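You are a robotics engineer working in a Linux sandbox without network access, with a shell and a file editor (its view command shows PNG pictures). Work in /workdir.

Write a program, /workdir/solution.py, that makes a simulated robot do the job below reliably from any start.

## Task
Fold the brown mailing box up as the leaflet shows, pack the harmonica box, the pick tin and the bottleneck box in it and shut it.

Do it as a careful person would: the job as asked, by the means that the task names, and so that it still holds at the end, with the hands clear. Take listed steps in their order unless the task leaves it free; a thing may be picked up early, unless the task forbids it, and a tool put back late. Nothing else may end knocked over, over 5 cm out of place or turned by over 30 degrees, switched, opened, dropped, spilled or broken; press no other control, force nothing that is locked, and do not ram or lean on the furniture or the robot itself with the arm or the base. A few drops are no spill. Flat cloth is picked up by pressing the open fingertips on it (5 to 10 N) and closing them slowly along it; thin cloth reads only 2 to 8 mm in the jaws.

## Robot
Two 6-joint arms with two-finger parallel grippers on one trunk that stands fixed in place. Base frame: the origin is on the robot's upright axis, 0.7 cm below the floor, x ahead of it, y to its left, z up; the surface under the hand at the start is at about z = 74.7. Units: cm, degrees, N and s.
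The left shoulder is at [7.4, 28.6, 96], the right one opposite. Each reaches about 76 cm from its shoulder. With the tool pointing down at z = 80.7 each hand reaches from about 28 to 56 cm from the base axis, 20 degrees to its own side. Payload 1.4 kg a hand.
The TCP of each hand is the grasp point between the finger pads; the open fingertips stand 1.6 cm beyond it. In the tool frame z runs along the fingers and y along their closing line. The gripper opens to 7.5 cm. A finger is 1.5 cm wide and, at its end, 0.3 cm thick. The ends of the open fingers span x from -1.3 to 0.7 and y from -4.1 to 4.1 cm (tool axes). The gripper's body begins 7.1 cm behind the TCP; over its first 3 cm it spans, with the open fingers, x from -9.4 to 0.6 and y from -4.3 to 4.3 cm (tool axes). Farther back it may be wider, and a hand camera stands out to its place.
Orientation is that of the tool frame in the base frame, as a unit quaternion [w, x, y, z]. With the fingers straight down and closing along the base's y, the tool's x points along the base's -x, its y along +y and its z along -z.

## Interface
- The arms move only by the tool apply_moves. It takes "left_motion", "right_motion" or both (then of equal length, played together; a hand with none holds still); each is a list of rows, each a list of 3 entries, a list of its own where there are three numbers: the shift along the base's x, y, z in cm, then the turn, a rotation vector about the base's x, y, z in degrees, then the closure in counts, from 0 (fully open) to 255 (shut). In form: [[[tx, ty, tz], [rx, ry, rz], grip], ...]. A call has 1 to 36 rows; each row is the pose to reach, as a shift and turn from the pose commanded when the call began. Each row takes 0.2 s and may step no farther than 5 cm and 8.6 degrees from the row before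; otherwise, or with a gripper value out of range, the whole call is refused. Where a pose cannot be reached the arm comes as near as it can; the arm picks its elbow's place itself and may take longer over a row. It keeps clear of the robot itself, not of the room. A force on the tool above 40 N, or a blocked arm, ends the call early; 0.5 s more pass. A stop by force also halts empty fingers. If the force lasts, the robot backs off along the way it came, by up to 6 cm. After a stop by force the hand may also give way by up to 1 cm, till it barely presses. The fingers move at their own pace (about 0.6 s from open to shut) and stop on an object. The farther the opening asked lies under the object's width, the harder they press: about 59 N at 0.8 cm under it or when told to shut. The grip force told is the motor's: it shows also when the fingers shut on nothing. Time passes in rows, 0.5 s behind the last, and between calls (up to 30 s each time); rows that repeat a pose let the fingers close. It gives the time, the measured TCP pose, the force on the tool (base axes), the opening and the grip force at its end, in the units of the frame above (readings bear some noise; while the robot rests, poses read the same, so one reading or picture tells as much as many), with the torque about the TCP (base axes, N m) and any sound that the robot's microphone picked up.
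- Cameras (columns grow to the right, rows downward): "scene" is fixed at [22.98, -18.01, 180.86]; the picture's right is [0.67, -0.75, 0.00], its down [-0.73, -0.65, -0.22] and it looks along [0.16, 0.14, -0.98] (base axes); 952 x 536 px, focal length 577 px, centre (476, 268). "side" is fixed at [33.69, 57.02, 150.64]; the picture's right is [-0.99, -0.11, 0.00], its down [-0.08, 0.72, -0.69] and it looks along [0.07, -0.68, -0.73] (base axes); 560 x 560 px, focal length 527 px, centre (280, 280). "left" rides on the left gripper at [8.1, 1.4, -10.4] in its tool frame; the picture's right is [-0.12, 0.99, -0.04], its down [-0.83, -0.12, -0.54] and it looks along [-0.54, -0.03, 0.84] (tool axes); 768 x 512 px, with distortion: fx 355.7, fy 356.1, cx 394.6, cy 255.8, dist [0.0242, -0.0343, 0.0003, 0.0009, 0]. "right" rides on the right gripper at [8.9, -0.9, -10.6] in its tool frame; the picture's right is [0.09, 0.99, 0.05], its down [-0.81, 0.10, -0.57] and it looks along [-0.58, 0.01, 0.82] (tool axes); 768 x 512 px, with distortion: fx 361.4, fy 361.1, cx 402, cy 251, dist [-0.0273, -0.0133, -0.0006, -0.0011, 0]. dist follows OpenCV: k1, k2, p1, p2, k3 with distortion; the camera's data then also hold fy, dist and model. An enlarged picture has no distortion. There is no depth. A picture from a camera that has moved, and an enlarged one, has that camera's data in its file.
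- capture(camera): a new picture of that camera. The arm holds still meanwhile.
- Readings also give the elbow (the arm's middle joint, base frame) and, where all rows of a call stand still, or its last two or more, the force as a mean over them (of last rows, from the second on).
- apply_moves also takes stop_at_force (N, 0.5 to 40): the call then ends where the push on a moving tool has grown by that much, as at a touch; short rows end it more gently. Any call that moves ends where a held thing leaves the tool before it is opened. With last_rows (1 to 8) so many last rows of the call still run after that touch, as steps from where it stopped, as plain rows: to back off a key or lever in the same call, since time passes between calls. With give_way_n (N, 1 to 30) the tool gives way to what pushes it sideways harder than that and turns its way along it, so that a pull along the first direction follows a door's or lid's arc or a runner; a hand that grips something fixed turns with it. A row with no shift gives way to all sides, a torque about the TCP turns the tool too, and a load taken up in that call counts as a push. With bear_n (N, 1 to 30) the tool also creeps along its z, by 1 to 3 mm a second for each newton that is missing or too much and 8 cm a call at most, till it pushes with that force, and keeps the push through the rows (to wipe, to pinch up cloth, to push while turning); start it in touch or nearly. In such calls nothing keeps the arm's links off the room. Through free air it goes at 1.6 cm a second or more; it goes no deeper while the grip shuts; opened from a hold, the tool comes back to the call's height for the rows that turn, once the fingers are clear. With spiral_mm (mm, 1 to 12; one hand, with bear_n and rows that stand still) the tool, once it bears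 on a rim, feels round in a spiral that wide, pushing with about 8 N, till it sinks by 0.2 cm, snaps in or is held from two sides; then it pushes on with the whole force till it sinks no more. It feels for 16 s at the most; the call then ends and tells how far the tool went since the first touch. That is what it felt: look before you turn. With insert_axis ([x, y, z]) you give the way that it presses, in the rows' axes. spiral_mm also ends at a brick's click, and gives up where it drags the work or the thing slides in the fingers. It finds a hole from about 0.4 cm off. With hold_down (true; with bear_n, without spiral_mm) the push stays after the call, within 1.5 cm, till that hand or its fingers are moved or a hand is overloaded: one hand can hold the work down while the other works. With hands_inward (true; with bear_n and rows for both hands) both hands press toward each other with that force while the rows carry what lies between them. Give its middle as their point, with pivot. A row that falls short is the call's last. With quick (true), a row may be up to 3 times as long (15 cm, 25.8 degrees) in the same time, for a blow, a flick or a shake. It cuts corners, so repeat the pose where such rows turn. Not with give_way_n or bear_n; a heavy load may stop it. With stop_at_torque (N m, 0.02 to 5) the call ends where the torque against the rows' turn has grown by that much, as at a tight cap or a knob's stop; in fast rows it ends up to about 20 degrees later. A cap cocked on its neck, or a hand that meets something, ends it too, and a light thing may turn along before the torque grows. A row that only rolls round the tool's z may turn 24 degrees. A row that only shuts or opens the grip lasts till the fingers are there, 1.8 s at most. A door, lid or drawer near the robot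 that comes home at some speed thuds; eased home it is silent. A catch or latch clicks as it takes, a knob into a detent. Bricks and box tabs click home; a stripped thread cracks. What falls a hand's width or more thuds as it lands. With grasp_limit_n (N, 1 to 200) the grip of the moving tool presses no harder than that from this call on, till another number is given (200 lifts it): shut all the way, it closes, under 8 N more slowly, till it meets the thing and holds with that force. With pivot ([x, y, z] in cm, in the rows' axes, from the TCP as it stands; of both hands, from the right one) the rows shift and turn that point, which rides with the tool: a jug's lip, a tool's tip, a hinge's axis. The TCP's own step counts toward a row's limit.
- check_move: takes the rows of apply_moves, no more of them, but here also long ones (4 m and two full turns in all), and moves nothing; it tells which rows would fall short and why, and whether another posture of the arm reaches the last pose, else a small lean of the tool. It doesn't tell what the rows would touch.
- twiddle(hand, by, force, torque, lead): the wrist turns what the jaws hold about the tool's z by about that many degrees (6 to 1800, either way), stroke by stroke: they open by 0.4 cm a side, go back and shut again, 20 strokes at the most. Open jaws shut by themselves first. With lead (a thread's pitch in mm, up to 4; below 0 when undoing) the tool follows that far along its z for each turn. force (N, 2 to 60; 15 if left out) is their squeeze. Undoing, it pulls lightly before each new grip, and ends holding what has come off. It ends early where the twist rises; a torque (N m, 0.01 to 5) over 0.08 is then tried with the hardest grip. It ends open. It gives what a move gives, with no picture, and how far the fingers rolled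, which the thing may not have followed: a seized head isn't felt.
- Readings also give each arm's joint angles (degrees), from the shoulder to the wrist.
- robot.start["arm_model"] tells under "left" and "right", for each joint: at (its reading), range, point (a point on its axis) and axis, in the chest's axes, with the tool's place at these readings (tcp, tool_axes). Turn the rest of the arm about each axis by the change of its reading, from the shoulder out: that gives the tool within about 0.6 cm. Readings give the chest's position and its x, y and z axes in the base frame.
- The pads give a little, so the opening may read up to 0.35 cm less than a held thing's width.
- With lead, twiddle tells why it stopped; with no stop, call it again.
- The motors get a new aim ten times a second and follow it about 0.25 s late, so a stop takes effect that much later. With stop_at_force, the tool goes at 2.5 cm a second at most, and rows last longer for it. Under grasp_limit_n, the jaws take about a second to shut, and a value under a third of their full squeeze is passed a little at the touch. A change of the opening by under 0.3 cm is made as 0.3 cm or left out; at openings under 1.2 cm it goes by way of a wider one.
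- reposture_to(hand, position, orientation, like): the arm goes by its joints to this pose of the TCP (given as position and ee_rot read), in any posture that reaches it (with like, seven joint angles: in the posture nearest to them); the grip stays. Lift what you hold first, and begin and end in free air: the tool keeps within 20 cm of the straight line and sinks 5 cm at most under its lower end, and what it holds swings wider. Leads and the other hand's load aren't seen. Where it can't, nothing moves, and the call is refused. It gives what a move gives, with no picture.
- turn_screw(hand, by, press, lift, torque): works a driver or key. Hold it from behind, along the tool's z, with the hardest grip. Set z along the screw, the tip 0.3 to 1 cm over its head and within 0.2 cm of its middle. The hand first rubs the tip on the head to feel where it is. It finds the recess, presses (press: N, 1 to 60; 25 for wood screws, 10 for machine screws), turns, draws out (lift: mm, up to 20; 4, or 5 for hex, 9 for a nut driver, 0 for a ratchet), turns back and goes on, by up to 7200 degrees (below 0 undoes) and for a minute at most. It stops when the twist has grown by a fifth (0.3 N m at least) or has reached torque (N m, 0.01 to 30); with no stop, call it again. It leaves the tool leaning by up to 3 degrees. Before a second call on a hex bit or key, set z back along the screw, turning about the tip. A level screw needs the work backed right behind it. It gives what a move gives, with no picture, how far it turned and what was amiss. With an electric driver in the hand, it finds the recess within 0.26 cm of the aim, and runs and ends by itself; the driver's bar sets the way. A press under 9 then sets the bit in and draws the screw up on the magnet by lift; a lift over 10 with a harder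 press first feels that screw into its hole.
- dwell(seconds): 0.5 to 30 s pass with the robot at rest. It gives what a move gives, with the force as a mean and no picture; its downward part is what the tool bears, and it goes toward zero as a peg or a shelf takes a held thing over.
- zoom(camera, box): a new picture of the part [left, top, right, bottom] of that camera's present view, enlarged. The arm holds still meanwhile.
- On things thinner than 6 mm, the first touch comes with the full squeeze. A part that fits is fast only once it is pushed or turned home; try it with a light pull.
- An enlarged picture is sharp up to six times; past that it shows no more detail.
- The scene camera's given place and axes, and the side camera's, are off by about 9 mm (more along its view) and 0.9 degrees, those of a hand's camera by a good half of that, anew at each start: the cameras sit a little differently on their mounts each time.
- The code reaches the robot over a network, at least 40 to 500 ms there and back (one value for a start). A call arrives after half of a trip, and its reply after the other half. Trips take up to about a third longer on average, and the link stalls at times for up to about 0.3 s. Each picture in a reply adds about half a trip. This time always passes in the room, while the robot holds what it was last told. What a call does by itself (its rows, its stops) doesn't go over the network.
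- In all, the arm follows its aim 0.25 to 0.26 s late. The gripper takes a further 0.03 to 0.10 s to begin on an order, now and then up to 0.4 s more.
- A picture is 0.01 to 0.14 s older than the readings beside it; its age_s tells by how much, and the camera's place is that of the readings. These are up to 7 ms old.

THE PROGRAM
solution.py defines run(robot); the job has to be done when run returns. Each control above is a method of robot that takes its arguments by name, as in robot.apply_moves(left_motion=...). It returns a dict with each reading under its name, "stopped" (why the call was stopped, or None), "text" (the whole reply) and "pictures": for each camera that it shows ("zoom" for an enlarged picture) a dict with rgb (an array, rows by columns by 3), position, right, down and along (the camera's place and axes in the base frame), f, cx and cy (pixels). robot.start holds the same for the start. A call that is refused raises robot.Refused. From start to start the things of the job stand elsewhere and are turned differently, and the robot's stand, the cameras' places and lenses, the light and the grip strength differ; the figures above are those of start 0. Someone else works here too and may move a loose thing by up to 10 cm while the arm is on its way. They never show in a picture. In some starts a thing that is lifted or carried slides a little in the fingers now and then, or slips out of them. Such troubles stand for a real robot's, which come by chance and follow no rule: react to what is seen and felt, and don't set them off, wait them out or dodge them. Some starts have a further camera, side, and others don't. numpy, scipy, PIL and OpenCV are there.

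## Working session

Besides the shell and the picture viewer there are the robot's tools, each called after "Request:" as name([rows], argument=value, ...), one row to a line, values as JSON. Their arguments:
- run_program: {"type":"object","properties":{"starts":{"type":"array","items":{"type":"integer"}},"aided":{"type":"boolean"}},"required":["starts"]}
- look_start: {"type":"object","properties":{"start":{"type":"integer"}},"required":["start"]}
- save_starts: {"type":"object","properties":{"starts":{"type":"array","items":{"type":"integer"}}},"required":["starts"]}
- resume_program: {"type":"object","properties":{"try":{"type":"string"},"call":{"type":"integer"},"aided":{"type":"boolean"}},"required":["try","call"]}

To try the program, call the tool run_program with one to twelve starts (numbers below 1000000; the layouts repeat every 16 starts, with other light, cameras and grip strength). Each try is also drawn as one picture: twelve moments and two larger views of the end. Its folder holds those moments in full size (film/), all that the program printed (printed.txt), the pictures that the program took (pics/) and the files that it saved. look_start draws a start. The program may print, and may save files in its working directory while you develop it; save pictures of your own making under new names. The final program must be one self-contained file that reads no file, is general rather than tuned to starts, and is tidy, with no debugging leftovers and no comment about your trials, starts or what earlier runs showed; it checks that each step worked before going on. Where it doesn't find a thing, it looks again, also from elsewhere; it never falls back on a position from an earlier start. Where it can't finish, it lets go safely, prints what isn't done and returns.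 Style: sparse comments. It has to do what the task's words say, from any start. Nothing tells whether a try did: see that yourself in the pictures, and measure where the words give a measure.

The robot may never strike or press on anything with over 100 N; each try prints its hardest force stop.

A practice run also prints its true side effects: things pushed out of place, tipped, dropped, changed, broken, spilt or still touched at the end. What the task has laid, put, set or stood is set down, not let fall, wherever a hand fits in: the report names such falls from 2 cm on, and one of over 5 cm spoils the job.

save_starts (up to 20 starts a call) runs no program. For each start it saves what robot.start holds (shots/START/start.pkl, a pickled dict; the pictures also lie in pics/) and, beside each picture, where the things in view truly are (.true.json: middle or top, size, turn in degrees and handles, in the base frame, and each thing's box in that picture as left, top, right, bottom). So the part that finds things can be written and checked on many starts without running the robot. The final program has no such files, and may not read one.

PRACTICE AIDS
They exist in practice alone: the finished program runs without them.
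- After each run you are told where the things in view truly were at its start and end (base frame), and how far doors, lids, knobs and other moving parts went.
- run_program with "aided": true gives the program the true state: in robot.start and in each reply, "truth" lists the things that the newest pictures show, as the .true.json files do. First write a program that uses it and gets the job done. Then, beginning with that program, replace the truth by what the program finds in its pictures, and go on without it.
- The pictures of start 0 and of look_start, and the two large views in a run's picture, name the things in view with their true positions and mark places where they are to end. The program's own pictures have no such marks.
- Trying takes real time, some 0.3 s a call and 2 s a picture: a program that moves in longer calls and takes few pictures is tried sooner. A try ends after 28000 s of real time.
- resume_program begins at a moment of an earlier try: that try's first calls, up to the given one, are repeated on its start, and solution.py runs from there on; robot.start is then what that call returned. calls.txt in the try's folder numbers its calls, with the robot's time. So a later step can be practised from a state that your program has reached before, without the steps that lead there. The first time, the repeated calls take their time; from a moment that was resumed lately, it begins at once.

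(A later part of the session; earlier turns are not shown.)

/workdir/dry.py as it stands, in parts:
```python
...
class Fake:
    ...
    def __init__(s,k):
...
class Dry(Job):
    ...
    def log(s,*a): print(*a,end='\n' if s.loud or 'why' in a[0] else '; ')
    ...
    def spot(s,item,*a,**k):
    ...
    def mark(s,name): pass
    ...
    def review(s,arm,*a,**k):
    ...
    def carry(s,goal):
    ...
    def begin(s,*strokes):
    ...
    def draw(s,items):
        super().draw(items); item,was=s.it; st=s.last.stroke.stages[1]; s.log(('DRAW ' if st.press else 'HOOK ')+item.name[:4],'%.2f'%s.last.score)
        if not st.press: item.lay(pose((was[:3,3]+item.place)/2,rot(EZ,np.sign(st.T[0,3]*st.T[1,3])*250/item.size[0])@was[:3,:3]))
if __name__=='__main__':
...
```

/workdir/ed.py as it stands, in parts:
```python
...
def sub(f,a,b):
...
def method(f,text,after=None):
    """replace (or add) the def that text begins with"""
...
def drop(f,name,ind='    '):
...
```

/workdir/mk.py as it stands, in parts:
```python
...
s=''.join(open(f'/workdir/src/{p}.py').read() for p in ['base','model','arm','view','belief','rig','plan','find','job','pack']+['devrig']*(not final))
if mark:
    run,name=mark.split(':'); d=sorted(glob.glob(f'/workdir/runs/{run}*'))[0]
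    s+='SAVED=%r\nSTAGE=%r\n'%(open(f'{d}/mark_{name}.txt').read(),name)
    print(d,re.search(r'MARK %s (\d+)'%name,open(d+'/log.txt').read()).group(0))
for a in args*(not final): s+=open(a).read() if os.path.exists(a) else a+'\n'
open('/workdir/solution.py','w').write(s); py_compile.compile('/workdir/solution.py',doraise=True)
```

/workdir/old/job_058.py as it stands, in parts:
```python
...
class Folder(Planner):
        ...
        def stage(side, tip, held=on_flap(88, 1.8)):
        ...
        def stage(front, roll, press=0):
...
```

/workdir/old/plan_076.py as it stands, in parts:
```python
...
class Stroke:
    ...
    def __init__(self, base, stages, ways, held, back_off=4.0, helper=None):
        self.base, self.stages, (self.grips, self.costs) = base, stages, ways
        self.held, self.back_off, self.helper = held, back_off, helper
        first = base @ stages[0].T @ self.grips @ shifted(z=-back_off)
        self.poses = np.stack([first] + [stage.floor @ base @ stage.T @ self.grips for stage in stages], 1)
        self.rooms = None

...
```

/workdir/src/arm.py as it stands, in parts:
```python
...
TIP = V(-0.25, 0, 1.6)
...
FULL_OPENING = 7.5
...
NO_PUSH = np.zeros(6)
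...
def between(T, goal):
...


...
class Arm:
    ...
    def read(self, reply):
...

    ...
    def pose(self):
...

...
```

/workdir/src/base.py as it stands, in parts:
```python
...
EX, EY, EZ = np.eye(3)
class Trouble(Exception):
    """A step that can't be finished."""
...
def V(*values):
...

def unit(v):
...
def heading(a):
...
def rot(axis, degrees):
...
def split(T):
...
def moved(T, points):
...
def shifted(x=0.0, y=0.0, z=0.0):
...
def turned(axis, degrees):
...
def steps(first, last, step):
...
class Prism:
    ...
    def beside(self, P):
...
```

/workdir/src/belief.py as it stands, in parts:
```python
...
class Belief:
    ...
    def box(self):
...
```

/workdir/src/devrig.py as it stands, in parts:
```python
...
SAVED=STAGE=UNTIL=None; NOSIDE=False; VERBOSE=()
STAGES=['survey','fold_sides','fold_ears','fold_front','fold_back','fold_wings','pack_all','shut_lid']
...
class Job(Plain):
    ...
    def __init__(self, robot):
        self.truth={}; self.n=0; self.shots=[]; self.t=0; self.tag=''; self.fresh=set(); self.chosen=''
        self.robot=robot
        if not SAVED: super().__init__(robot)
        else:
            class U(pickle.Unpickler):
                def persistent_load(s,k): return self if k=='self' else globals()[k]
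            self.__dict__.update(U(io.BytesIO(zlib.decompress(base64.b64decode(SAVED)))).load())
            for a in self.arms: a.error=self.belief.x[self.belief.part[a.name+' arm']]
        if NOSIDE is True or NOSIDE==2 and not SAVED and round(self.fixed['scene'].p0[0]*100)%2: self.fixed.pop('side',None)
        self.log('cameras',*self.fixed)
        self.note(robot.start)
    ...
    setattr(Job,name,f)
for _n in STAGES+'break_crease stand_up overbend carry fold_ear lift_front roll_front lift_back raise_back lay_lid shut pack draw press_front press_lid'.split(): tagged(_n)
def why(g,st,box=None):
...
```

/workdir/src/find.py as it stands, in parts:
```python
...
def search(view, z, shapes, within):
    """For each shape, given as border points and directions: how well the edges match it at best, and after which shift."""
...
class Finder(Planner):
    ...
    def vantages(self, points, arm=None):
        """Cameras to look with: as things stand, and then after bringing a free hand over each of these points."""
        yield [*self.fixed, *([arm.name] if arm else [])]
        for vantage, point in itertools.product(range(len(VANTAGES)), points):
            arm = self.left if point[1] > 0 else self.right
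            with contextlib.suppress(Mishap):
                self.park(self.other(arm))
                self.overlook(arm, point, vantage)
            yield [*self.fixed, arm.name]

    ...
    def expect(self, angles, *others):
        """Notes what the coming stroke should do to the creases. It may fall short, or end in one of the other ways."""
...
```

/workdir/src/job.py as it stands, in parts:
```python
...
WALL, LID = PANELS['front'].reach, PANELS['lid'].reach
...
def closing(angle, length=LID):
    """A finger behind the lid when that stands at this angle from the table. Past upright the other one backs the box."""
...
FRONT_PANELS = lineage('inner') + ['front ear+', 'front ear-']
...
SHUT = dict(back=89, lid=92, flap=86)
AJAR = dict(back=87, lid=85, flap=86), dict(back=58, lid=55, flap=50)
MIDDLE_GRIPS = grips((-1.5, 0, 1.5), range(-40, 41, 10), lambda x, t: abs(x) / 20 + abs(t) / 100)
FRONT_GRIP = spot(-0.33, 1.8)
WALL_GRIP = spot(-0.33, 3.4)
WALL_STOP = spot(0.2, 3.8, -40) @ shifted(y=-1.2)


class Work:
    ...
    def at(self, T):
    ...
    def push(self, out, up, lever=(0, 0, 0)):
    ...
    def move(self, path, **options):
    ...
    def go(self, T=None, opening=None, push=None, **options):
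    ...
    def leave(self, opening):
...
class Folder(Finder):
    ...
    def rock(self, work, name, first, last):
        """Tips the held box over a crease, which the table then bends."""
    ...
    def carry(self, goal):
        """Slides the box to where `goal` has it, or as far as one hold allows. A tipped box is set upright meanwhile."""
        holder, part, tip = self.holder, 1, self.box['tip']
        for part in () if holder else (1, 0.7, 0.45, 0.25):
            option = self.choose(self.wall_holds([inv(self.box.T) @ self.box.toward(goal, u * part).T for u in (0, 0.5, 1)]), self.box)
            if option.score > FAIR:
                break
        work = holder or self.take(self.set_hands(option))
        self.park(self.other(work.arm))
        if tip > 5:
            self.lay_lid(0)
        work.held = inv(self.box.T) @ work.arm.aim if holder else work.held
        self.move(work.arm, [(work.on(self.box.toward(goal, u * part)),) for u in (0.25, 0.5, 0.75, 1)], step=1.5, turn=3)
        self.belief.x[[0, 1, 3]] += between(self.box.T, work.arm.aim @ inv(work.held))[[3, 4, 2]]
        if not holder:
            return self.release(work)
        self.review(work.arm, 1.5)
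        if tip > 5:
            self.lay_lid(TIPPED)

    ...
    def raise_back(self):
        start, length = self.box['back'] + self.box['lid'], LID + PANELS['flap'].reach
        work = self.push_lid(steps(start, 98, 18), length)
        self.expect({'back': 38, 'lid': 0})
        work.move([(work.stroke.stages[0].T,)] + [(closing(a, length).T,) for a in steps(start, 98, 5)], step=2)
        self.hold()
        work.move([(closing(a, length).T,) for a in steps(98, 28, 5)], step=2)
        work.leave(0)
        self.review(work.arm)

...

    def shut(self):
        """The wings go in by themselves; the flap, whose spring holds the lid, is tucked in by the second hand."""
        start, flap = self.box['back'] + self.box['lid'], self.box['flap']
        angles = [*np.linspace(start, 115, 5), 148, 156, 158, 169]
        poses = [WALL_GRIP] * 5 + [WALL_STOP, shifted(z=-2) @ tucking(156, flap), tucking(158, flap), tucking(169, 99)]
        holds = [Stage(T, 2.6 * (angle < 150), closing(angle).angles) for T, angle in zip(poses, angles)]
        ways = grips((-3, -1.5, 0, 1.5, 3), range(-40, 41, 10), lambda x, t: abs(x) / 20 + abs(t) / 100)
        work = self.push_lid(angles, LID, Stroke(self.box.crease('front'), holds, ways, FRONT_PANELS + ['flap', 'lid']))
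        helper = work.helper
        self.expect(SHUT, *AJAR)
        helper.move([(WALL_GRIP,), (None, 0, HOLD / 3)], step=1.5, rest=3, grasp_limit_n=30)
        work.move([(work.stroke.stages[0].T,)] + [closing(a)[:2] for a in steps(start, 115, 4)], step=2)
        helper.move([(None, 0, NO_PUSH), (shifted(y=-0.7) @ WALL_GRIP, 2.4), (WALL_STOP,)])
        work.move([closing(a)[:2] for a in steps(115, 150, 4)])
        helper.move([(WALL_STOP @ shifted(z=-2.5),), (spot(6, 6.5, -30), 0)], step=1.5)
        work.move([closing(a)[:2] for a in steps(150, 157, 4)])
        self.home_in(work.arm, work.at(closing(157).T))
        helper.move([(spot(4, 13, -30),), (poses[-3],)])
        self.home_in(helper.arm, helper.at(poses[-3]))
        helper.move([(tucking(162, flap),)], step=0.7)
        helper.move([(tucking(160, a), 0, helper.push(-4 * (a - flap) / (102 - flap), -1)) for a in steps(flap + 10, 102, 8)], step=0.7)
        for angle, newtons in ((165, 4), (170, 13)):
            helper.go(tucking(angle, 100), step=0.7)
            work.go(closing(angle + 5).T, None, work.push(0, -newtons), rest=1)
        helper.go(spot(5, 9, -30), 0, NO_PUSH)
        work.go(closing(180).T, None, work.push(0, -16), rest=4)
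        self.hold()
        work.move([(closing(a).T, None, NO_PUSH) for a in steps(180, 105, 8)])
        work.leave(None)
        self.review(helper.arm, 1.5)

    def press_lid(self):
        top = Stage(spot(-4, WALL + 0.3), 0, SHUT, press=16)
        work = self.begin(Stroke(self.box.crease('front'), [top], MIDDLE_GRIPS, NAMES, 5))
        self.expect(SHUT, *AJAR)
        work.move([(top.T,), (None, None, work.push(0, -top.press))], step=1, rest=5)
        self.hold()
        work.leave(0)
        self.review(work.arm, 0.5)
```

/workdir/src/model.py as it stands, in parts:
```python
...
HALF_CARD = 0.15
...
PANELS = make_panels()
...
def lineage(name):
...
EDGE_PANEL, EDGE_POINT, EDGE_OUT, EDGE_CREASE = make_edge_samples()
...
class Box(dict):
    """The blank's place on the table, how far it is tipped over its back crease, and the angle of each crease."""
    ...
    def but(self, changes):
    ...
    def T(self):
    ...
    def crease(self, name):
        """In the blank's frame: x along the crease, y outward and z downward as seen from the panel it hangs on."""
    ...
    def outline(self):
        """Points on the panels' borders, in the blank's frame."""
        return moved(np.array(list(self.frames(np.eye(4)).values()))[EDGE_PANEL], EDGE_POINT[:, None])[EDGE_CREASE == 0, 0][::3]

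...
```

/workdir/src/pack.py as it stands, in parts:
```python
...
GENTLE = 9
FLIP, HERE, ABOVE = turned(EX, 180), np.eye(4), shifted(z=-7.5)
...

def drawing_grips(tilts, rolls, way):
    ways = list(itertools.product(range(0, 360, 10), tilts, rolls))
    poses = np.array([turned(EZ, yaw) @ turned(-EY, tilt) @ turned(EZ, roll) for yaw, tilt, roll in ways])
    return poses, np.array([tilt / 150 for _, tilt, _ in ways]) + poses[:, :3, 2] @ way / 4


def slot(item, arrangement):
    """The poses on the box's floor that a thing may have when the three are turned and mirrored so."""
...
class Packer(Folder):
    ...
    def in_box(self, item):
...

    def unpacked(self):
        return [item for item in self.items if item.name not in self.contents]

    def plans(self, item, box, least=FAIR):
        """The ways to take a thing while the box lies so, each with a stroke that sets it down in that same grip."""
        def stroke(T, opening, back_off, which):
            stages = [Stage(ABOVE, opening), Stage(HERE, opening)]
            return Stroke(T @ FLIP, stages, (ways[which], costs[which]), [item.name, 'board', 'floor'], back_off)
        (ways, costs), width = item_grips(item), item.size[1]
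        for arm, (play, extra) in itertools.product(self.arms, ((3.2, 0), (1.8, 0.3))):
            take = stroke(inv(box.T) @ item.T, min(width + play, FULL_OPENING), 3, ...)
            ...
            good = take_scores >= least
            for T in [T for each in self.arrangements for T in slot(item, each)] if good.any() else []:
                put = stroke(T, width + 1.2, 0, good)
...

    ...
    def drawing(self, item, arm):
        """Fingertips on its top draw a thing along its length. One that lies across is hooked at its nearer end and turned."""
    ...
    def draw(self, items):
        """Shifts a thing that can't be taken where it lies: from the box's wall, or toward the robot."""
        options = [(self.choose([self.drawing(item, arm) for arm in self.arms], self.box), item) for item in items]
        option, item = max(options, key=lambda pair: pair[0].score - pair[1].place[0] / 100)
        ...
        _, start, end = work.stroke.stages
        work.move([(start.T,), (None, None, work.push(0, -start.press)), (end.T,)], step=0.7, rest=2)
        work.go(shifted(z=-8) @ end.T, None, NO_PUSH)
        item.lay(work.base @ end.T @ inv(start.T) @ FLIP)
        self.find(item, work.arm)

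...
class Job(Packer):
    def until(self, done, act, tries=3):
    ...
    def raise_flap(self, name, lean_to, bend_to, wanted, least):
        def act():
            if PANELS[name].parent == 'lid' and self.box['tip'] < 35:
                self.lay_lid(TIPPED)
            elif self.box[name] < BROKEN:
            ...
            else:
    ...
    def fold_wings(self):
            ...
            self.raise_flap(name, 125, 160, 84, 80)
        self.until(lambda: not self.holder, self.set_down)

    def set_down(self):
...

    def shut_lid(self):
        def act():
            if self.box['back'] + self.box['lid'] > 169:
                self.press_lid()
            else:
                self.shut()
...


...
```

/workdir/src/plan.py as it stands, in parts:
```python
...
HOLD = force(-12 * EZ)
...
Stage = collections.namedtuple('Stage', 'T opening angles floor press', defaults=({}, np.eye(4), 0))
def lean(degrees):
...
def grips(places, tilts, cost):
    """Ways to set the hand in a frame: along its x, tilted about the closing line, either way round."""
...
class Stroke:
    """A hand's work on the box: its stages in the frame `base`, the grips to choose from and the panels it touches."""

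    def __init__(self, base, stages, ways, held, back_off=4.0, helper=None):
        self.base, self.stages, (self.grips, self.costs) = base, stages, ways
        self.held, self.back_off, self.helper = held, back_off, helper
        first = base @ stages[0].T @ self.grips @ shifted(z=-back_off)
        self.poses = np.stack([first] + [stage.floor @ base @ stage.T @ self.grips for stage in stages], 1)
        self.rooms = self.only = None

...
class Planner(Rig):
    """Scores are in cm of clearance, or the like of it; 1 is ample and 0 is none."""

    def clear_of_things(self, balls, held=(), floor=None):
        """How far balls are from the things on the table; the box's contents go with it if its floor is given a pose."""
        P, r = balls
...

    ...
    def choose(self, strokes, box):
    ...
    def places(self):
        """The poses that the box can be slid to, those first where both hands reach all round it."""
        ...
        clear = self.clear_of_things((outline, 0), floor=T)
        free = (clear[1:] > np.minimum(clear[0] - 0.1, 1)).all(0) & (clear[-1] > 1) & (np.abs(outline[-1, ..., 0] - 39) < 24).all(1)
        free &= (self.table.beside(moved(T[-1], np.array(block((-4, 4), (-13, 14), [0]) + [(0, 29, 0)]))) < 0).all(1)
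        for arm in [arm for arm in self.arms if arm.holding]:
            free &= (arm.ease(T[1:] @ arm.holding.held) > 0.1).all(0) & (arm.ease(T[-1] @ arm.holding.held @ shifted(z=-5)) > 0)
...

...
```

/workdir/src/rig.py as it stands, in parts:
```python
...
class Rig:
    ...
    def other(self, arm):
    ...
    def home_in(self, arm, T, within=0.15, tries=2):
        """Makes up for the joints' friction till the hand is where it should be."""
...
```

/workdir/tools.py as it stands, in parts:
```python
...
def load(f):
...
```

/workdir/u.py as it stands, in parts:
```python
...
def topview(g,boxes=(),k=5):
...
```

```bash
cd /workdir && cat > e2.py <<'E'
from ed import *
sub('pack',"""            with contextlib.suppress(Mishap):
                self.rock(work, 'back', self.box['tip'], self.box['tip'] * arm.empty)
""","""            with contextlib.suppress(Mishap):
                if not arm.empty:
                    self.rock(work, 'back', self.box['tip'], 0)
""")
# shut
method('job','''
def tucking(angle, flap, tilt=-30):
    """The jaws round the lid's front edge, one fingertip on the flap and one on the lid, seen from the front crease."""
    out, up = V(-18.3, WALL + HALF_CARD) + LID * heading(180 - angle) + 2.7 * heading(183 - angle - flap)
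    return Stage(spot(out, up, tilt) @ shifted(y=-2.2), 4.4, {'back': 90, 'lid': angle - 90, 'flap': flap})
''')
method('job','''
def righting(back, lid):
    """A finger low on a lid that has sprung open, so that it rights the back wall and hardly bends the lid."""
    out, up = WALL * heading(back) + 2.2 * heading(back + lid - 5)
    return Stage(spot(out, up, -35) @ shifted(y=3.7), 7.4, {'back': back, 'lid': lid})
''',after='closing')
sub('job',"""WALL_GRIP = spot(-0.33, 3.4)
WALL_STOP = spot(0.2, 3.8, -40) @ shifted(y=-1.2)
""","""WALL_GRIP, WALL_STOP = spot(-0.33, 3.4), spot(0.2, 3.8, -40)
ON_LID = spot(-0.3, 6.1, 10) @ shifted(y=-2.2)
""")
sub('job',"AJAR = dict(back=87, lid=85, flap=86), dict(back=58, lid=55, flap=50)",
 "AJAR = [dict(zip(SHUT, angles)) for angles in ((86, 81, 88), (87, 86, 42), (56, 55, 52), (54, 38, 56))]")
method('job','''
    def push_lid(self, pushes, helper=None):
        """Sets a finger behind the lid, ready to push it through these stages."""
        out, up = WALL * (heading(self.box['back']) - heading(pushes[0].angles['back']))
        first = Stage(spot(out + 1.5, up - 0.8) @ pushes[0].T, pushes[0].opening)
        return self.begin(Stroke(self.box.crease('back'), [first] + pushes[1:], MIDDLE_GRIPS, lineage('flap'), 3, helper))
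''')
sub('job',"work = self.push_lid(steps(start, 98, 18), length)","work = self.push_lid([closing(a, length) for a in steps(start, 98, 18)])")
method('job','''
    def shut(self):
        """One hand lowers the lid, whose wings go in by themselves. The other holds the box, then tucks in the flap."""
        back, lid, flap = self.box['back'], self.box['lid'], min(self.box['flap'], 60)
        if lid < 25:
            rise, hold = [closing(a) for a in np.linspace(back + lid, 115, 21)], (WALL_GRIP, 2.6)
        else:
            rise, hold = [righting(a, lid) for a in np.linspace(back, 93, 6)], (WALL_STOP, 0)
        low, angle = closing(157), np.clip(back + lid, 160, 166)
        above = tucking(angle - 4, flap)
        holds = [Stage(*hold, stage.angles) for stage in rise[::5]] + [Stage(WALL_STOP, 0, closing(148).angles)]
        holds += [above._replace(T=shifted(z=-2) @ above.T), tucking(169, 99), Stage(ON_LID, 4.4, SHUT)]
        ways = grips((-3, -1.5, 0, 1.5, 3), range(-40, 41, 10), lambda x, t: abs(x) / 20 + abs(t) / 100)
        work = self.push_lid(rise[::5] + [closing(148), low, low, low],
                             Stroke(self.box.crease('front'), holds, ways, FRONT_PANELS + ['flap', 'lid']))
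        helper = work.helper
        self.expect(SHUT, *AJAR)
        helper.move([hold, (None, 0, HOLD / 3 * (lid < 25))], step=1.5, rest=3, grasp_limit_n=30)
        work.move([stage[:2] for stage in work.stroke.stages[:1] + rise], step=2)
        if lid < 25:
            helper.move([(None, 0, NO_PUSH), (shifted(y=-0.7) @ WALL_GRIP, 2.4), (WALL_STOP @ shifted(y=-1.2),)])
        work.move([closing(a)[:2] for a in steps(max(115, 93 + lid), 150, 4)])
        helper.move([(WALL_STOP @ shifted(0, -helper.arm.opening / 2, -2.5),), (spot(6, 6.5, -30), 0)], step=1.5)
        work.move([closing(a)[:2] for a in steps(150, 157, 4)])
        self.home_in(work.arm, work.at(low.T))
        helper.move([(spot(4, 13, -30),), holds[-3][:2]])
        self.home_in(helper.arm, helper.at(holds[-3].T))
        self.tuck(helper, angle, flap)
        work.move([(closing(a).T,) for a in steps(157, 105, 8)])
        work.leave(None)
        self.review(helper.arm, 1.5)
''')
drop('job','press_lid')
method('job','''
    def tuck(self, work, angle, flap):
        """Bends the flap in and brings the lid down with it. Only if the flap passes the front wall is the lid pressed home."""
        work.go(tucking(angle + 2, flap).T, step=0.7)
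        for newtons in (4, 6, 8):
            work.move([(tucking(angle, flap + u * (102 - flap)).T, None, work.push(-newtons * u, -1)) for u in steps(0.2, 1, 0.16)], step=0.7)
            work.move([(tucking(170, 100, tilt).T, None, work.push(-newtons, -4, (0, -2, 1))) for tilt in (-30, -18)], step=0.7, rest=2)
            if work.height < 7:
                work.go(ON_LID, None, work.push(0, -8, -2.2 * EY), turn=5, rest=4)
                self.hold()
                break
        work.go(spot(4, 12, -30), None, NO_PUSH, step=1.5)
''',after='shut')
method('pack','''
    def shut_lid(self):
        if not self.until(lambda: self.box['back'] + self.box['lid'] > 177 and self.box['flap'] > 65, self.shut, 5):
            raise Trouble('the lid stays open')
''')
# places
sub('plan',"""        free = (clear[1:] > np.minimum(clear[0] - 0.1, 1)).all(0) & (clear[-1] > 1) & (np.abs(outline[-1, ..., 0] - 39) < 24).all(1)
""","""        free = (clear[1:] > np.minimum(clear[0] - 0.1, 1)).all(0) & (clear[-1] > 1) & (np.abs(outline[-1, ..., 0] - 39) < 24).all(1)
        free &= self.lid_room(T[-1]) > 2
""")
method('plan','''
    def lid_room(self, T):
        """How far from other things and the robot the lid would lie, as long as it still has to be laid on the table."""
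        outline = Box().outline()
        P = moved(T, outline[outline[:, 1] > 14.7])
        return np.minimum(self.clear_of_things((P, 0)), P[..., 0].min(-1) - 14.5) + 99 * self.wings_done
''',after='holds')
sub('plan','''    """Scores are in cm of clearance, or the like of it; 1 is ample and 0 is none."""
''','''    """Scores are in cm of clearance, or the like of it; 1 is ample and 0 is none."""

    wings_done = False
''')
sub('pack',"""            if PANELS[name].parent == 'lid' and self.box['tip'] < 35:
""","""            on_lid = PANELS[name].parent == 'lid'
            if on_lid and self.lid_room(self.box.T) < 0.5 and self.places():
                self.carry(self.places()[0])
            elif on_lid and self.box['tip'] < 35:
""")
sub('pack',"""        self.until(lambda: not self.holder, self.set_down)
""","""        self.wings_done = True
        self.until(lambda: not self.holder, self.set_down)
""")
sub('job',"""        self.belief.x[[0, 1, 3]] += between(self.box.T, work.arm.aim @ inv(work.held))[[3, 4, 2]]
""","""        end = work.arm.aim
        self.home_in(work.arm, end, 0.4)
        self.belief.x[[0, 1, 3]] += between(self.box.T, end @ inv(work.held))[[3, 4, 2]]
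""")
# drawing
method('pack','''
def item_grips(item, along=0.2, aside=12):
    """Ways to take a thing by its width, up to a share `along` it from its middle and leaning `aside`."""
    if item.round:
        ways = list(itertools.product([0], range(0, 360, 15), (0, 15, 30, 40, 46, 51), {12 - aside, 0, aside - 12}))
    else:
        ways = list(itertools.product(V(-along, 0, along) * item.size[0], (0, 180), range(-20, 51, 10), steps(-aside, aside, 12)))
    return (np.array([shifted(x, 0, -1.4 - abs(tilt) / 150) @ turned(EZ, yaw) @ lean(side) @ turned(-EY, tilt) @ shifted(z=1)
                      for x, yaw, tilt, side in ways]),
            np.array([abs(x) / 12 + abs(tilt) / 200 + abs(side) / 70 for x, _, tilt, side in ways]))
''')
method('pack','''
    def drawings(self, item, arm):
        """Strokes that draw a thing nearer, in the jaws or hooked by the fingertips; from the box's wall, by its top."""
        def stroke(start, shift, ways, opening=0, press=0):
            stages = [Stage(pose(start + offset), opening, press=press) for offset in (-6 * EZ, 0 * EZ, shift * way)]
            return Stroke(self.in_box(item) @ FLIP, stages, ways, [item.name, 'board'], 3, only=arm)
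        (length, width, height), inside = item.size, PANELS['floor'].beside(self.in_box(item)[:3, 3]) < 0
        way = unit(((self.box.at(0, 0, 0) if inside else V(6, 30 * arm.side, 0)) - item.place) * [1, 1, 0]) @ (item.T @ FLIP)[:3, :3]
        if inside:
            return [stroke(-height * EZ, 2.5, drawing_grips((0, 20), (-100, 0, 100), way), press=3)]
        edge = way * width / 2 if item.round else V(0.25 * length, -width / 2, 0) * np.sign(way)
        behind = (-edge if item.round else edge) + (0.9 - height) * EZ - 2.2 * way
        hooks = [stroke(behind, 8, drawing_grips((45, 51, 57), (-100, 100), way))] if item.round or abs(way[1]) > 0.5 else []
        return hooks + [stroke(0 * EZ, 5, item_grips(item, 0.36, 24), min(width + 1.8, FULL_OPENING))]
''',after='drawing')
drop('pack','drawing')
sub('pack',"""        edge = way * width / 2 if item.round else V(0.25 * length, -width / 2, 0) * np.sign(way)
        behind = (-edge if item.round else edge) + (0.9 - height) * EZ - 2.2 * way
""","""        edge = -way * width / 2 if item.round else V(0.25 * length, -width / 2, 0) * np.sign(way)
        behind = edge + (0.9 - height) * EZ - 2.2 * way
""")
sub('pack',"np.array([tilt / 150 for _, tilt, _ in ways]) + poses[:, :3, 2] @ way / 4","np.array([0.7 + tilt / 150 for _, tilt, _ in ways]) + poses[:, :3, 2] @ way / 4")
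sub('pack',"self.choose([self.drawing(item, arm) for arm in self.arms], self.box)","self.choose(self.drawings(item, self.left) + self.drawings(item, self.right), self.box)")
sub('pack',"""        work.move([(start.T,), (None, None, work.push(0, -start.press)), (end.T,)], step=0.7, rest=2)
        work.go(shifted(z=-8) @ end.T, None, NO_PUSH)
""","""        work.go(start.T, step=0.8)
        work.go(None, 0, work.push(0, -start.press), grasp_limit_n=GENTLE, rest=5)
        work.go(end.T, step=0.7, rest=2)
        work.move([(None, start.opening, NO_PUSH), (shifted(z=-8) @ end.T,)], step=1.5)
""")
sub('plan',"""    def __init__(self, base, stages, ways, held, back_off=4.0, helper=None):""","""    def __init__(self, base, stages, ways, held, back_off=4.0, helper=None, only=None):""")
sub('plan',"self.held, self.back_off, self.helper = held, back_off, helper","self.held, self.back_off, self.helper, self.only = held, back_off, helper, only")
sub('plan',"self.rooms = self.only = None","self.rooms = None")
sub('devrig',"press_front press_lid'","press_front tuck'")
sub('dry.py',"""s.log(('DRAW ' if st.press else 'HOOK ')+item.name[:4],'%.2f'%s.last.score)
        if not st.press: item""","""s.log(('DRAG ' if st.opening else 'HOOK ')+item.name[:4],'%.2f'%s.last.score,'a%.0f'%np.degrees(np.arcsin(s.last.grip[2,1])))
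        if not st.opening and not item.round: item""")
# several marks
sub('devrig',"""            self.__dict__.update(U(io.BytesIO(zlib.decompress(base64.b64decode(SAVED)))).load())
""","""            self.__dict__.update(min((U(io.BytesIO(zlib.decompress(base64.b64decode(s)))).load() for s in SAVED),key=lambda d:sum(norm((a.reading@pose(-TIP))[:3,3]-robot.start[a.name+'_position']) for a in d['arms'])+abs(d['t']-robot.start['t'])))
""")
sub('mk.py',"""    run,name=mark.split(':'); d=sorted(glob.glob(f'/workdir/runs/{run}*'))[0]
    s+='SAVED=%r\\nSTAGE=%r\\n'%(open(f'{d}/mark_{name}.txt').read(),name)
    print(d,re.search(r'MARK %s (\\d+)'%name,open(d+'/log.txt').read()).group(0))
""","""    runs,name=mark.split(':'); ds=[sorted(glob.glob(f'/workdir/runs/{run}*'))[0] for run in runs.split(',')]
    s+='SAVED=%r\\nSTAGE=%r\\n'%([open(f'{d}/mark_{name}.txt').read() for d in ds],name)
    for d in ds: print(d,re.search(r'MARK %s (\\d+)'%name,open(d+'/log.txt').read()).group(0))
""")
E
./py e2.py && cat py dev.py | head -20; ./pp 2 5 6 7 9 10 12 13 14 106 109 112 113 114 206 209 212 213 214
```

```text
#!/bin/bash
cd /workdir; OMP_NUM_THREADS=1 OPENBLAS_NUM_THREADS=1 PYTHONPATH=/workdir:$PYTHONPATH python3 "$@"
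import sys,os; sys.path.insert(0,'/workdir')
from tools import *
for f in ['base','model','arm','view','belief','rig','plan','find','job','pack','devrig']:
    if os.path.exists(f'/workdir/src/{f}.py'): exec(compile(open(f'/workdir/src/{f}.py').read(),f'/workdir/src/{f}.py','exec'))
== 2: harm l t32 0.88; pick r t46 0.36; DRAG bott 1.00 a-24; bott r t23 0.81; cpu=4
== 5: harm l t40 0.33; pick r t40 0.36; bott r t30 0.97; cpu=1
== 6: pick r t40 0.98; bott r t30 1.00; HOOK harm 1.00 a50; DRAG harm 1.00 a24; harm r t32 0.72; cpu=5
== 7: harm l t41 0.94; pick l t46 0.16; bott r t51 0.41; cpu=2
== 9: DRAG bott 0.65 a-12; bott l t41 1.00; DRAG harm 0.14 a24; harm l t23 0.15; DRAG pick 0.56 a-12; DRAG pick 0.99 a0; DRAG pick 1.00 a12; pick l t15 0.45; cpu=41
== 10: harm r t32 1.00; pick r t30 0.76; bott r t51 0.22; cpu=1
== 12: harm r t50 0.24; pick r t46 0.36; bott r t51 0.37; cpu=1
== 13: HOOK harm 0.99 a50; harm r t51 0.60; DRAG bott 0.63 a-12; bott r t41 0.78; HOOK pick 0.32 a-56; DRAG pick 1.00 a0; pick r t30 0.17; cpu=30
== 14: harm r t41 0.52; pick r t40 0.47; HOOK bott 1.00 a50; bott r t41 0.66; cpu=2
== 106: pick r t40 0.70; bott r t23 0.87; HOOK harm 1.00 a56; DRAG harm 1.00 a24; harm r t41 0.24; cpu=4
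== 109: DRAG harm 0.39 a24; harm l t40 0.58; HOOK bott 0.34 a-50; pack_all->38,9,-185; bott r t50 0.43; DRAG pick 0.28 a0; DRAG pick 1.00 a0; DRAG pick 1.00 a0; pick l t15 0.45; cpu=42
== 112: harm r t40 0.62; pick r t40 0.62; DRAG bott 1.00 a-24; bott r t32 0.79; cpu=3
== 113: harm r t41 1.00; pick r t40 0.43; bott r t40 1.00; cpu=1
== 114: harm r t40 0.28; pick r t40 0.43; bott r t50 0.13; cpu=1
== 206: pick r t46 0.46; bott r t41 0.45; HOOK harm 0.02 a-56; HOOK harm 1.00 a-44; DRAG harm 0.85 a12; harm r t32 0.49; cpu=5
== 209: bott r t51 0.13; DRAG harm 0.18 a24; harm l t41 0.25; DRAG pick 0.28 a0; pick l t40 0.43; cpu=9
== 212: harm r t50 0.29; pick r t46 0.38; HOOK bott 1.00 a44; bott r t40 0.69; cpu=2
== 213: HOOK bott 0.51 a56; bott r t50 0.33; DRAG harm 0.27 a-12; harm r t50 0.33; TROUBLE draw Trouble('no hand reaches the pick tin'); cpu=7
== 214: harm r t32 0.70; pick r t40 0.93; bott r t41 0.48; cpu=1
```

```bash
cd /workdir && cat > e3.py <<'E'
from ed import *
method('pack','''
    def drawings(self, item, arm):
        """Strokes that draw a thing nearer, in the jaws or hooked by the fingertips; from the box's wall, by its top."""
        def stroke(start, shift, ways, opening=0, press=0):
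            stages = [Stage(pose(start + offset), opening, press=press) for offset in (-6 * EZ, 0 * EZ, shift)]
            return Stroke(self.in_box(item) @ FLIP, stages, ways, [item.name, 'board'], 3, only=arm)
        (length, width, height), inside = item.size, PANELS['floor'].beside(self.in_box(item)[:3, 3]) < 0
        best = unit(((self.box.at(0, 0, 0) if inside else V(6, 30 * arm.side, 0)) - item.place) * [1, 1, 0]) @ (item.T @ FLIP)[:3, :3]
        if inside:
            return [stroke(-height * EZ, 2.5 * best, drawing_grips((0, 20), (-100, 0, 100), best, 0), press=3)]
        strokes = [stroke(0 * EZ, 5 * best, item_grips(item, 0.36, 24), min(width + 1.8, FULL_OPENING))]
        for swerve in (0, 55, -55):
            way = rot(EZ, swerve) @ best
            edge = -way * width / 2 if item.round else V(0.25 * length, -width / 2, 0) * np.sign(way)
            if item.round or abs(way[1]) > 0.5:
                ways = drawing_grips((45, 51, 57), (-100, 100), best, 0.7 + abs(swerve) / 80)
                strokes += [stroke(edge + (0.9 - height) * EZ - 2.2 * way, 8 * way, ways)]
        return strokes
''')
sub('pack',"def drawing_grips(tilts, rolls, way):","def drawing_grips(tilts, rolls, way, cost):")
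sub('pack',"[0.7 + tilt / 150 for","[cost + tilt / 150 for")
method('pack','''
    def slots(self, item):
        """The free places for a thing in the box; those of the arrangement begun with, if it has any."""
        taken = [other.prism for other in self.items if other.name in self.contents]
        points = np.concatenate([item.corners * share for share in (1, 0.6, 0.2)])
        for arrangements in (self.arrangements, Packer.arrangements):
            free = [T for each in arrangements for T in slot(item, each)
                    if all(prism.beside(moved(self.box.T @ T, points)).min() > 0.5 for prism in taken)]
            if free:
                return free
        raise Trouble('the box has no room for the %s' % item.name)
''',after='unpacked')
sub('pack',"for T in [T for each in self.arrangements for T in slot(item, each)] if good.any() else []:","for T in self.slots(item) if good.any() else []:")
E
./py e3.py; ./pp 6 9 13 14 213 313 413 309; ./dd 0 1 2 3 4 5 6 7 8 9 10 11 12 13 14 15 | cut -c1-420
```

```text
== 6: pick r t40 0.98; bott r t30 1.00; HOOK harm 1.00 a50; DRAG harm 1.00 a24; harm r t32 0.72; cpu=5
== 9: HOOK harm 0.88 a44; pick l t46 0.14; DRAG bott 0.65 a-12; bott l t41 1.00; HOOK harm 1.00 a44; harm l t23 0.73; cpu=29
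== 13: HOOK harm 0.99 a50; harm r t51 0.60; DRAG bott 0.63 a-12; bott r t41 0.78; HOOK pick 0.32 a-56; DRAG pick 1.00 a0; pick r t30 0.17; cpu=26
== 14: harm r t41 0.52; pick r t40 0.47; HOOK bott 1.00 a50; bott r t41 0.66; cpu=2
== 213: HOOK bott 0.51 a56; bott r t50 0.33; DRAG harm 0.27 a-12; harm r t50 0.33; HOOK pick 0.05 a-56; DRAG pick 0.92 a12; pick r t40 0.43; cpu=10
== 309: harm l t41 0.25; pick l t46 0.21; bott r t50 0.43; cpu=1
== 313: DRAG bott 1.00 a24; bott r t51 0.60; HOOK harm 0.92 a-56; harm r t50 0.14; HOOK pick 0.28 a-56; TROUBLE pack_all Trouble('the box has no room for the pick tin'); cpu=6
== 413: harm r t41 1.00; DRAG bott 1.00 a-24; pick r t46 0.36; bott r t32 0.80; cpu=5
== 0: at 35,9,156; BE+->40,9,166; BE-->32,3,176; lift_back->38,6,166; overbend W-->44,9,156H; bc W+->46,18,166H; end->40,6,176H; harm r t10 1.00; pick r t15 0.51; pack_all->42,6,166; bott r t16 0.56; t=642 cpu=15
== 1: at 27,15,173; overbend S-->36,6,173; bc S+->38,3,173; raise_back->34,9,173H; LOW bc W+ 0.00; TROUBLE bc W+ Trouble('no hand reaches'); t=406 cpu=10
== 2: at 33,21,-165; bc S+->40,9,-175; BE-->32,9,-175; raise_back->34,15,-165H; end->38,6,-185H; harm l t32 1.00; pick r t46 0.24; DRAG bott 1.00 a24; bott r t23 0.81; shut->42,6,-175; t=630 cpu=22
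== 3: at 27,21,-179; overbend S-->38,42,-199; LOW FE- 0.00; TROUBLE FE- Trouble('no hand reaches'); t=137 cpu=2
== 4: at 43,6,-5; lift_back->40,-3,-5; harm r t20 1.00; pick r t15 0.81; bott r t10 1.00; t=553 cpu=9
== 5: at 46,26,28; FE+->34,3,-22; FE-->40,-6,-2; BE+->38,-3,-2; end->40,-6,-2H; harm l t41 1.00; pick r t40 0.36; bott r t30 0.97; t=606 cpu=18
== 6: at 42,11,147; FE-->40,6,167; BE-->36,6,177; bc W+->38,12,187H; end->40,6,177H; pick r t40 0.97; bott r t30 1.00; HOOK harm 1.00 a50; DRAG harm 1.00 a24; harm r t32 0.72; t=632 cpu=19
== 7: at 37,19,170; BE+->40,6,180; BE-->36,6,180; raise_back->38,15,180H; end->40,6,180H; harm l t41 0.94; pick l t46 0.16; bott r t41 0.40; t=580 cpu=14
== 8: at 30,9,169; bc S+->38,3,169; LOW bc W+ 0.00; TROUBLE bc W+ Trouble('no hand reaches'); t=378 cpu=7
== 9: at 40,15,-166; bc S+->44,6,-176; BE-->40,3,-186; bc FL->38,6,-176H; bc W+->46,9,-186H; HOOK bott 1.00 a-50; HOOK harm 0.88 a44; HOOK bott 0.61 a-56; pack_all->40,6,-176; pick l t46 0.14; bott l t41 0.44; HOOK harm 1.00 a44; harm l t40 0.40; t=668 cpu=102
== 10: at 39,14,164; BE-->40,3,174; bc W+->44,12,174H; end->42,9,174H; harm r t30 0.71; pick r t30 0.46; bott r t51 0.22; t=568 cpu=22
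== 11: at 25,19,-179; overbend S-->36,9,-189; bc S+->38,12,-199; BE+->42,15,-209; BE-->34,6,-179; lift_back->38,6,-189; LOW bc W+ 0.00; TROUBLE bc W+ Trouble('no hand reaches'); t=434 cpu=13
== 12: at 48,6,9; bc S+->40,-6,-1; BE+->38,-3,-1; bc W-->46,-6,-1H; overbend W-->42,-9,-1H; end->40,-6,-1H; harm r t50 0.24; pick r t46 0.36; bott r t51 0.37; t=607 cpu=18
== 13: at 41,11,160; bc S-->40,6,180; BE-->38,3,180; raise_back->40,6,180H; bc W+->44,3,180H; HOOK harm 0.75 a-50; pack_all->40,6,180; harm r t51 0.60; DRAG bott 0.63 a-12; bott r t41 0.78; HOOK pick 0.32 a-56; DRAG pick 1.00 a0; pick r t30 0.17; t=680 cpu=79
== 14: at 41,12,137; FE-->40,6,177; BE-->40,3,177; raise_back->40,6,187H; overbend W+->40,6,177H; end->38,3,177H; harm r t41 0.52; pick r t40 0.54; HOOK bott 1.00 a50; bott r t41 0.53; t=646 cpu=30
== 15: at 29,8,176; bc S+->38,6,166; BE-->36,6,176; LOW bc W+ 0.00; TROUBLE bc W+ Trouble('no hand reaches'); t=411 cpu=10
```

```bash
cd /workdir && cat > e4.py <<'E'
from ed import *
sub('plan',"outline = Box().outline()","outline = self.box.but({'tip': 0, 'back': 0, 'lid': 0}).outline()")
E
./py e4.py; cat > t7.py <<'E'
from u import topview
from dry import *
ims=[]
for k in map(int,sys.argv[1:]):
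    g=Dry(Fake(k)); print('==',k,end=' ')
    try:
        for n in STAGES[:6]: getattr(g,n)()
    except Trouble as e: pass
    P=g.places(); print(len(P))
    im=topview(g,[g.box]+P[:1],5)
    for p in P: cv2.circle(im,(int((65-p['y'])*5),int((90-p['x'])*5)),1,(255,0,0),-1)
    ims.append(im[40:400,70:600])
while len(ims)%3: ims.append(ims[0]*0)
cv2.imwrite('/workdir/tmp/v.png',np.vstack([np.hstack(ims[i:i+3]) for i in range(0,len(ims),3)]))
E
./py t7.py 1 3 8 11 15 2 | cut -c1-300
```

```text
cameras scene side; == 1 at 27,15,173; overbend S-->36,6,173; break_crease S+->38,3,173; raise_back->34,9,173H; break_crease W+->48,-3,153H; fold_wings->40,6,173H; 1118
cameras scene side; == 3 at 27,21,-179; overbend S-->38,42,-199; LOW fold_ear FE- 0.00; TROUBLE fold_ear FE- Trouble('no hand reaches'); 2
cameras scene side; == 8 at 30,9,169; break_crease S+->38,3,169; break_crease W+->42,18,169H; LOW break_crease W+ 0.16; fold_wings->38,6,169H; 1310
cameras scene side; == 11 at 25,19,-179; overbend S-->36,9,-189; break_crease S+->38,12,-199; fold_ear BE+->42,15,-209; fold_ear BE-->34,6,-179; lift_back->38,6,-189; LOW break_crease W+ 0.00; TROUBLE break_crease W+ Trouble('no hand reaches'); 61
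cameras scene side; == 15 at 29,8,176; break_crease S+->38,6,166; fold_ear BE-->36,6,176; break_crease W+->36,-0,186H; fold_wings->38,3,176H; 846
cameras scene side; == 2 at 33,21,-165; break_crease S+->40,9,-175; fold_ear BE-->32,9,-175; raise_back->34,15,-165H; fold_wings->38,6,-185H; 1210
```

View /workdir/tmp/v.png

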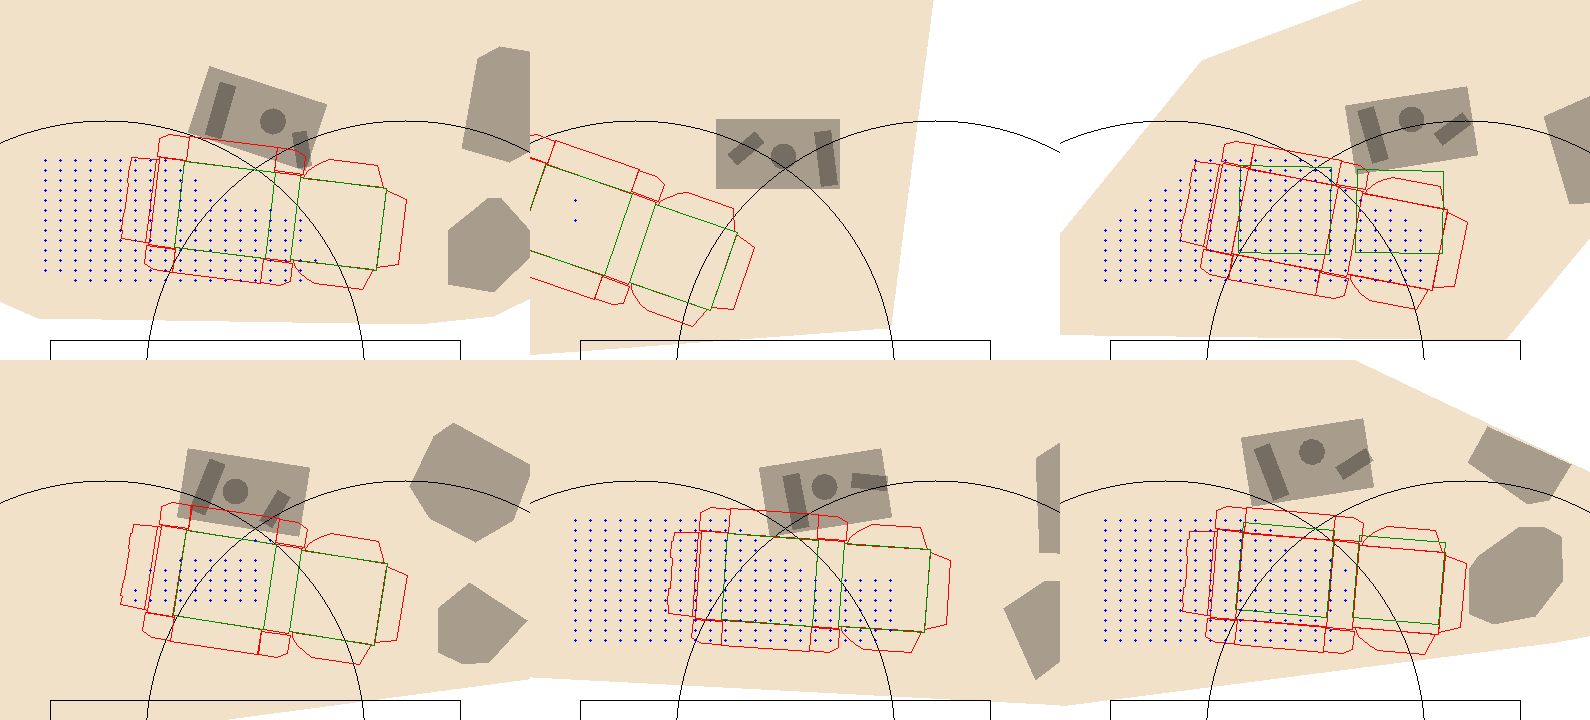

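```bash
cd /workdir && cat > e5.py <<'E'
from ed import *
sub('model',"[EDGE_CREASE == 0, 0][::3]","[EDGE_CREASE <= EDGE_PANEL, 0][::3]")
sub('plan',"self.lid_room(T[-1]) > 2","self.lid_room(T[-1]) > 1.3")
sub('plan',"P[..., 0].min(-1) - 14.5","P[..., 0].min(-1) - 14")
sub('pack',"self.lid_room(self.box.T) < 0.5","self.lid_room(self.box.T) < 0.3")
E
./py e5.py; ./dd 0 1 2 3 8 11 15 6 10 103 111 115 101 203 211 215 | cut -c1-330
```

```text
== 0: at 35,9,156; BE+->40,9,166; BE-->32,3,176; lift_back->38,6,166; overbend W-->38,9,176H; bc W+->38,15,186H; end->40,6,176H; harm r t10 1.00; pick r t15 0.51; pack_all->42,6,166; bott r t16 0.56; t=642 cpu=23
== 1: at 27,15,173; overbend S-->38,6,173; BE-->36,3,173; raise_back->36,9,173H; bc W+->44,12,163H; end->40,6,173H; harm l t32 1.00; pick r t40 0.84; bott r t20 0.93; t=610 cpu=21
== 2: at 33,21,-165; bc S+->40,9,-175; BE-->32,9,-175; raise_back->34,15,-165H; end->38,6,-185H; harm l t32 1.00; pick r t46 0.24; DRAG bott 1.00 a24; bott r t23 0.81; shut->42,6,-175; t=630 cpu=26
== 3: at 27,21,-179; overbend S-->30,9,-179; bc S+->40,30,-209; FE-->30,9,-179; BE+->40,30,-209; BE+->44,30,-219; BE-->34,39,-189; roll_front->30,9,-179; bc FL->28,21,-179H; overbend W-->36,18,-189H; bc W+->26,6,-159H; LOW bc W+ 0.13; end->34,6,-179H; harm r t10 0.91; pick l t30 0.76; bott l t20 1.00; t=696 cpu=24
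== 6: at 42,11,147; FE-->40,6,167; BE-->38,3,177; bc W+->46,3,167H; end->40,6,177H; pick r t40 0.97; bott r t30 1.00; HOOK harm 1.00 a50; DRAG harm 1.00 a24; harm r t32 0.72; t=622 cpu=31
== 8: at 30,9,169; bc S+->38,6,169; bc W+->36,-0,189H; end->36,3,179H; harm r t23 0.31; pick r t30 0.69; bott r t20 1.00; t=555 cpu=13
== 10: at 39,14,164; BE-->40,3,174; bc W+->40,3,184H; end->38,6,174H; harm r t23 1.00; pick r t30 0.69; bott r t51 0.33; t=566 cpu=28
== 11: at 25,19,-179; overbend S-->36,9,-189; bc S+->38,12,-199; BE+->34,3,-169; raise_back->36,12,-189H; overbend W-->36,6,-179H; bc W+->34,6,-169H; end->36,3,-179H; harm l t40 0.54; pick l t30 0.88; bott l t30 1.00; t=605 cpu=24
== 15: at 29,8,176; bc S+->38,12,166; BE-->36,6,176; bc W+->36,-0,186H; end->36,3,186H; harm l t32 0.78; pick r t30 0.51; bott r t23 0.96; t=599 cpu=18
== 101: at 23,18,184; overbend S-->36,6,184; bc S+->38,6,184; raise_back->38,15,174H; bc W+->38,6,184H; harm l t20 0.97; pick l t40 0.62; bott l t30 1.00; t=581 cpu=17
== 103: at 27,17,-183; overbend S-->42,24,-213; FE-->30,18,-183; BE+->42,24,-213; BE-->28,39,-173; LOW roll_front 0.00; TROUBLE roll_front Trouble('no hand reaches'); t=287 cpu=11
== 111: at 26,21,-187; overbend S-->34,6,-187; bc S+->38,6,-197; BE+->30,0,-167; roll_front->34,3,-187; raise_back->38,6,-197H; LOW bc W+ 0.00; TROUBLE bc W+ Trouble('no hand reaches'); t=434 cpu=17
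== 115: at 29,9,181; bc S+->38,9,161; BE+->36,9,181; BE-->36,6,181; bc W+->38,3,191H; end->36,3,191H; harm l t32 0.78; pick l t40 0.54; HOOK bott 0.84 a56; bott r t20 0.53; t=622 cpu=20
== 203: at 24,14,-172; overbend S-->30,9,-182; LOW bc S+ 0.00; TROUBLE bc S+ Trouble('no hand reaches'); t=63 cpu=3
== 211: at 25,15,-180; overbend S-->34,6,-190; bc S+->38,-0,-190; raise_back->36,6,-190H; bc W+->34,-3,-170H; LOW bc W+ 0.23; overbend W+->36,9,-180H; harm l t40 0.54; pick r t30 0.76; bott r t20 1.00; t=606 cpu=24
== 215: at 25,15,186; overbend S-->34,3,186; LOW bc S+ 0.00; TROUBLE bc S+ Trouble('no hand reaches'); t=76 cpu=5
```

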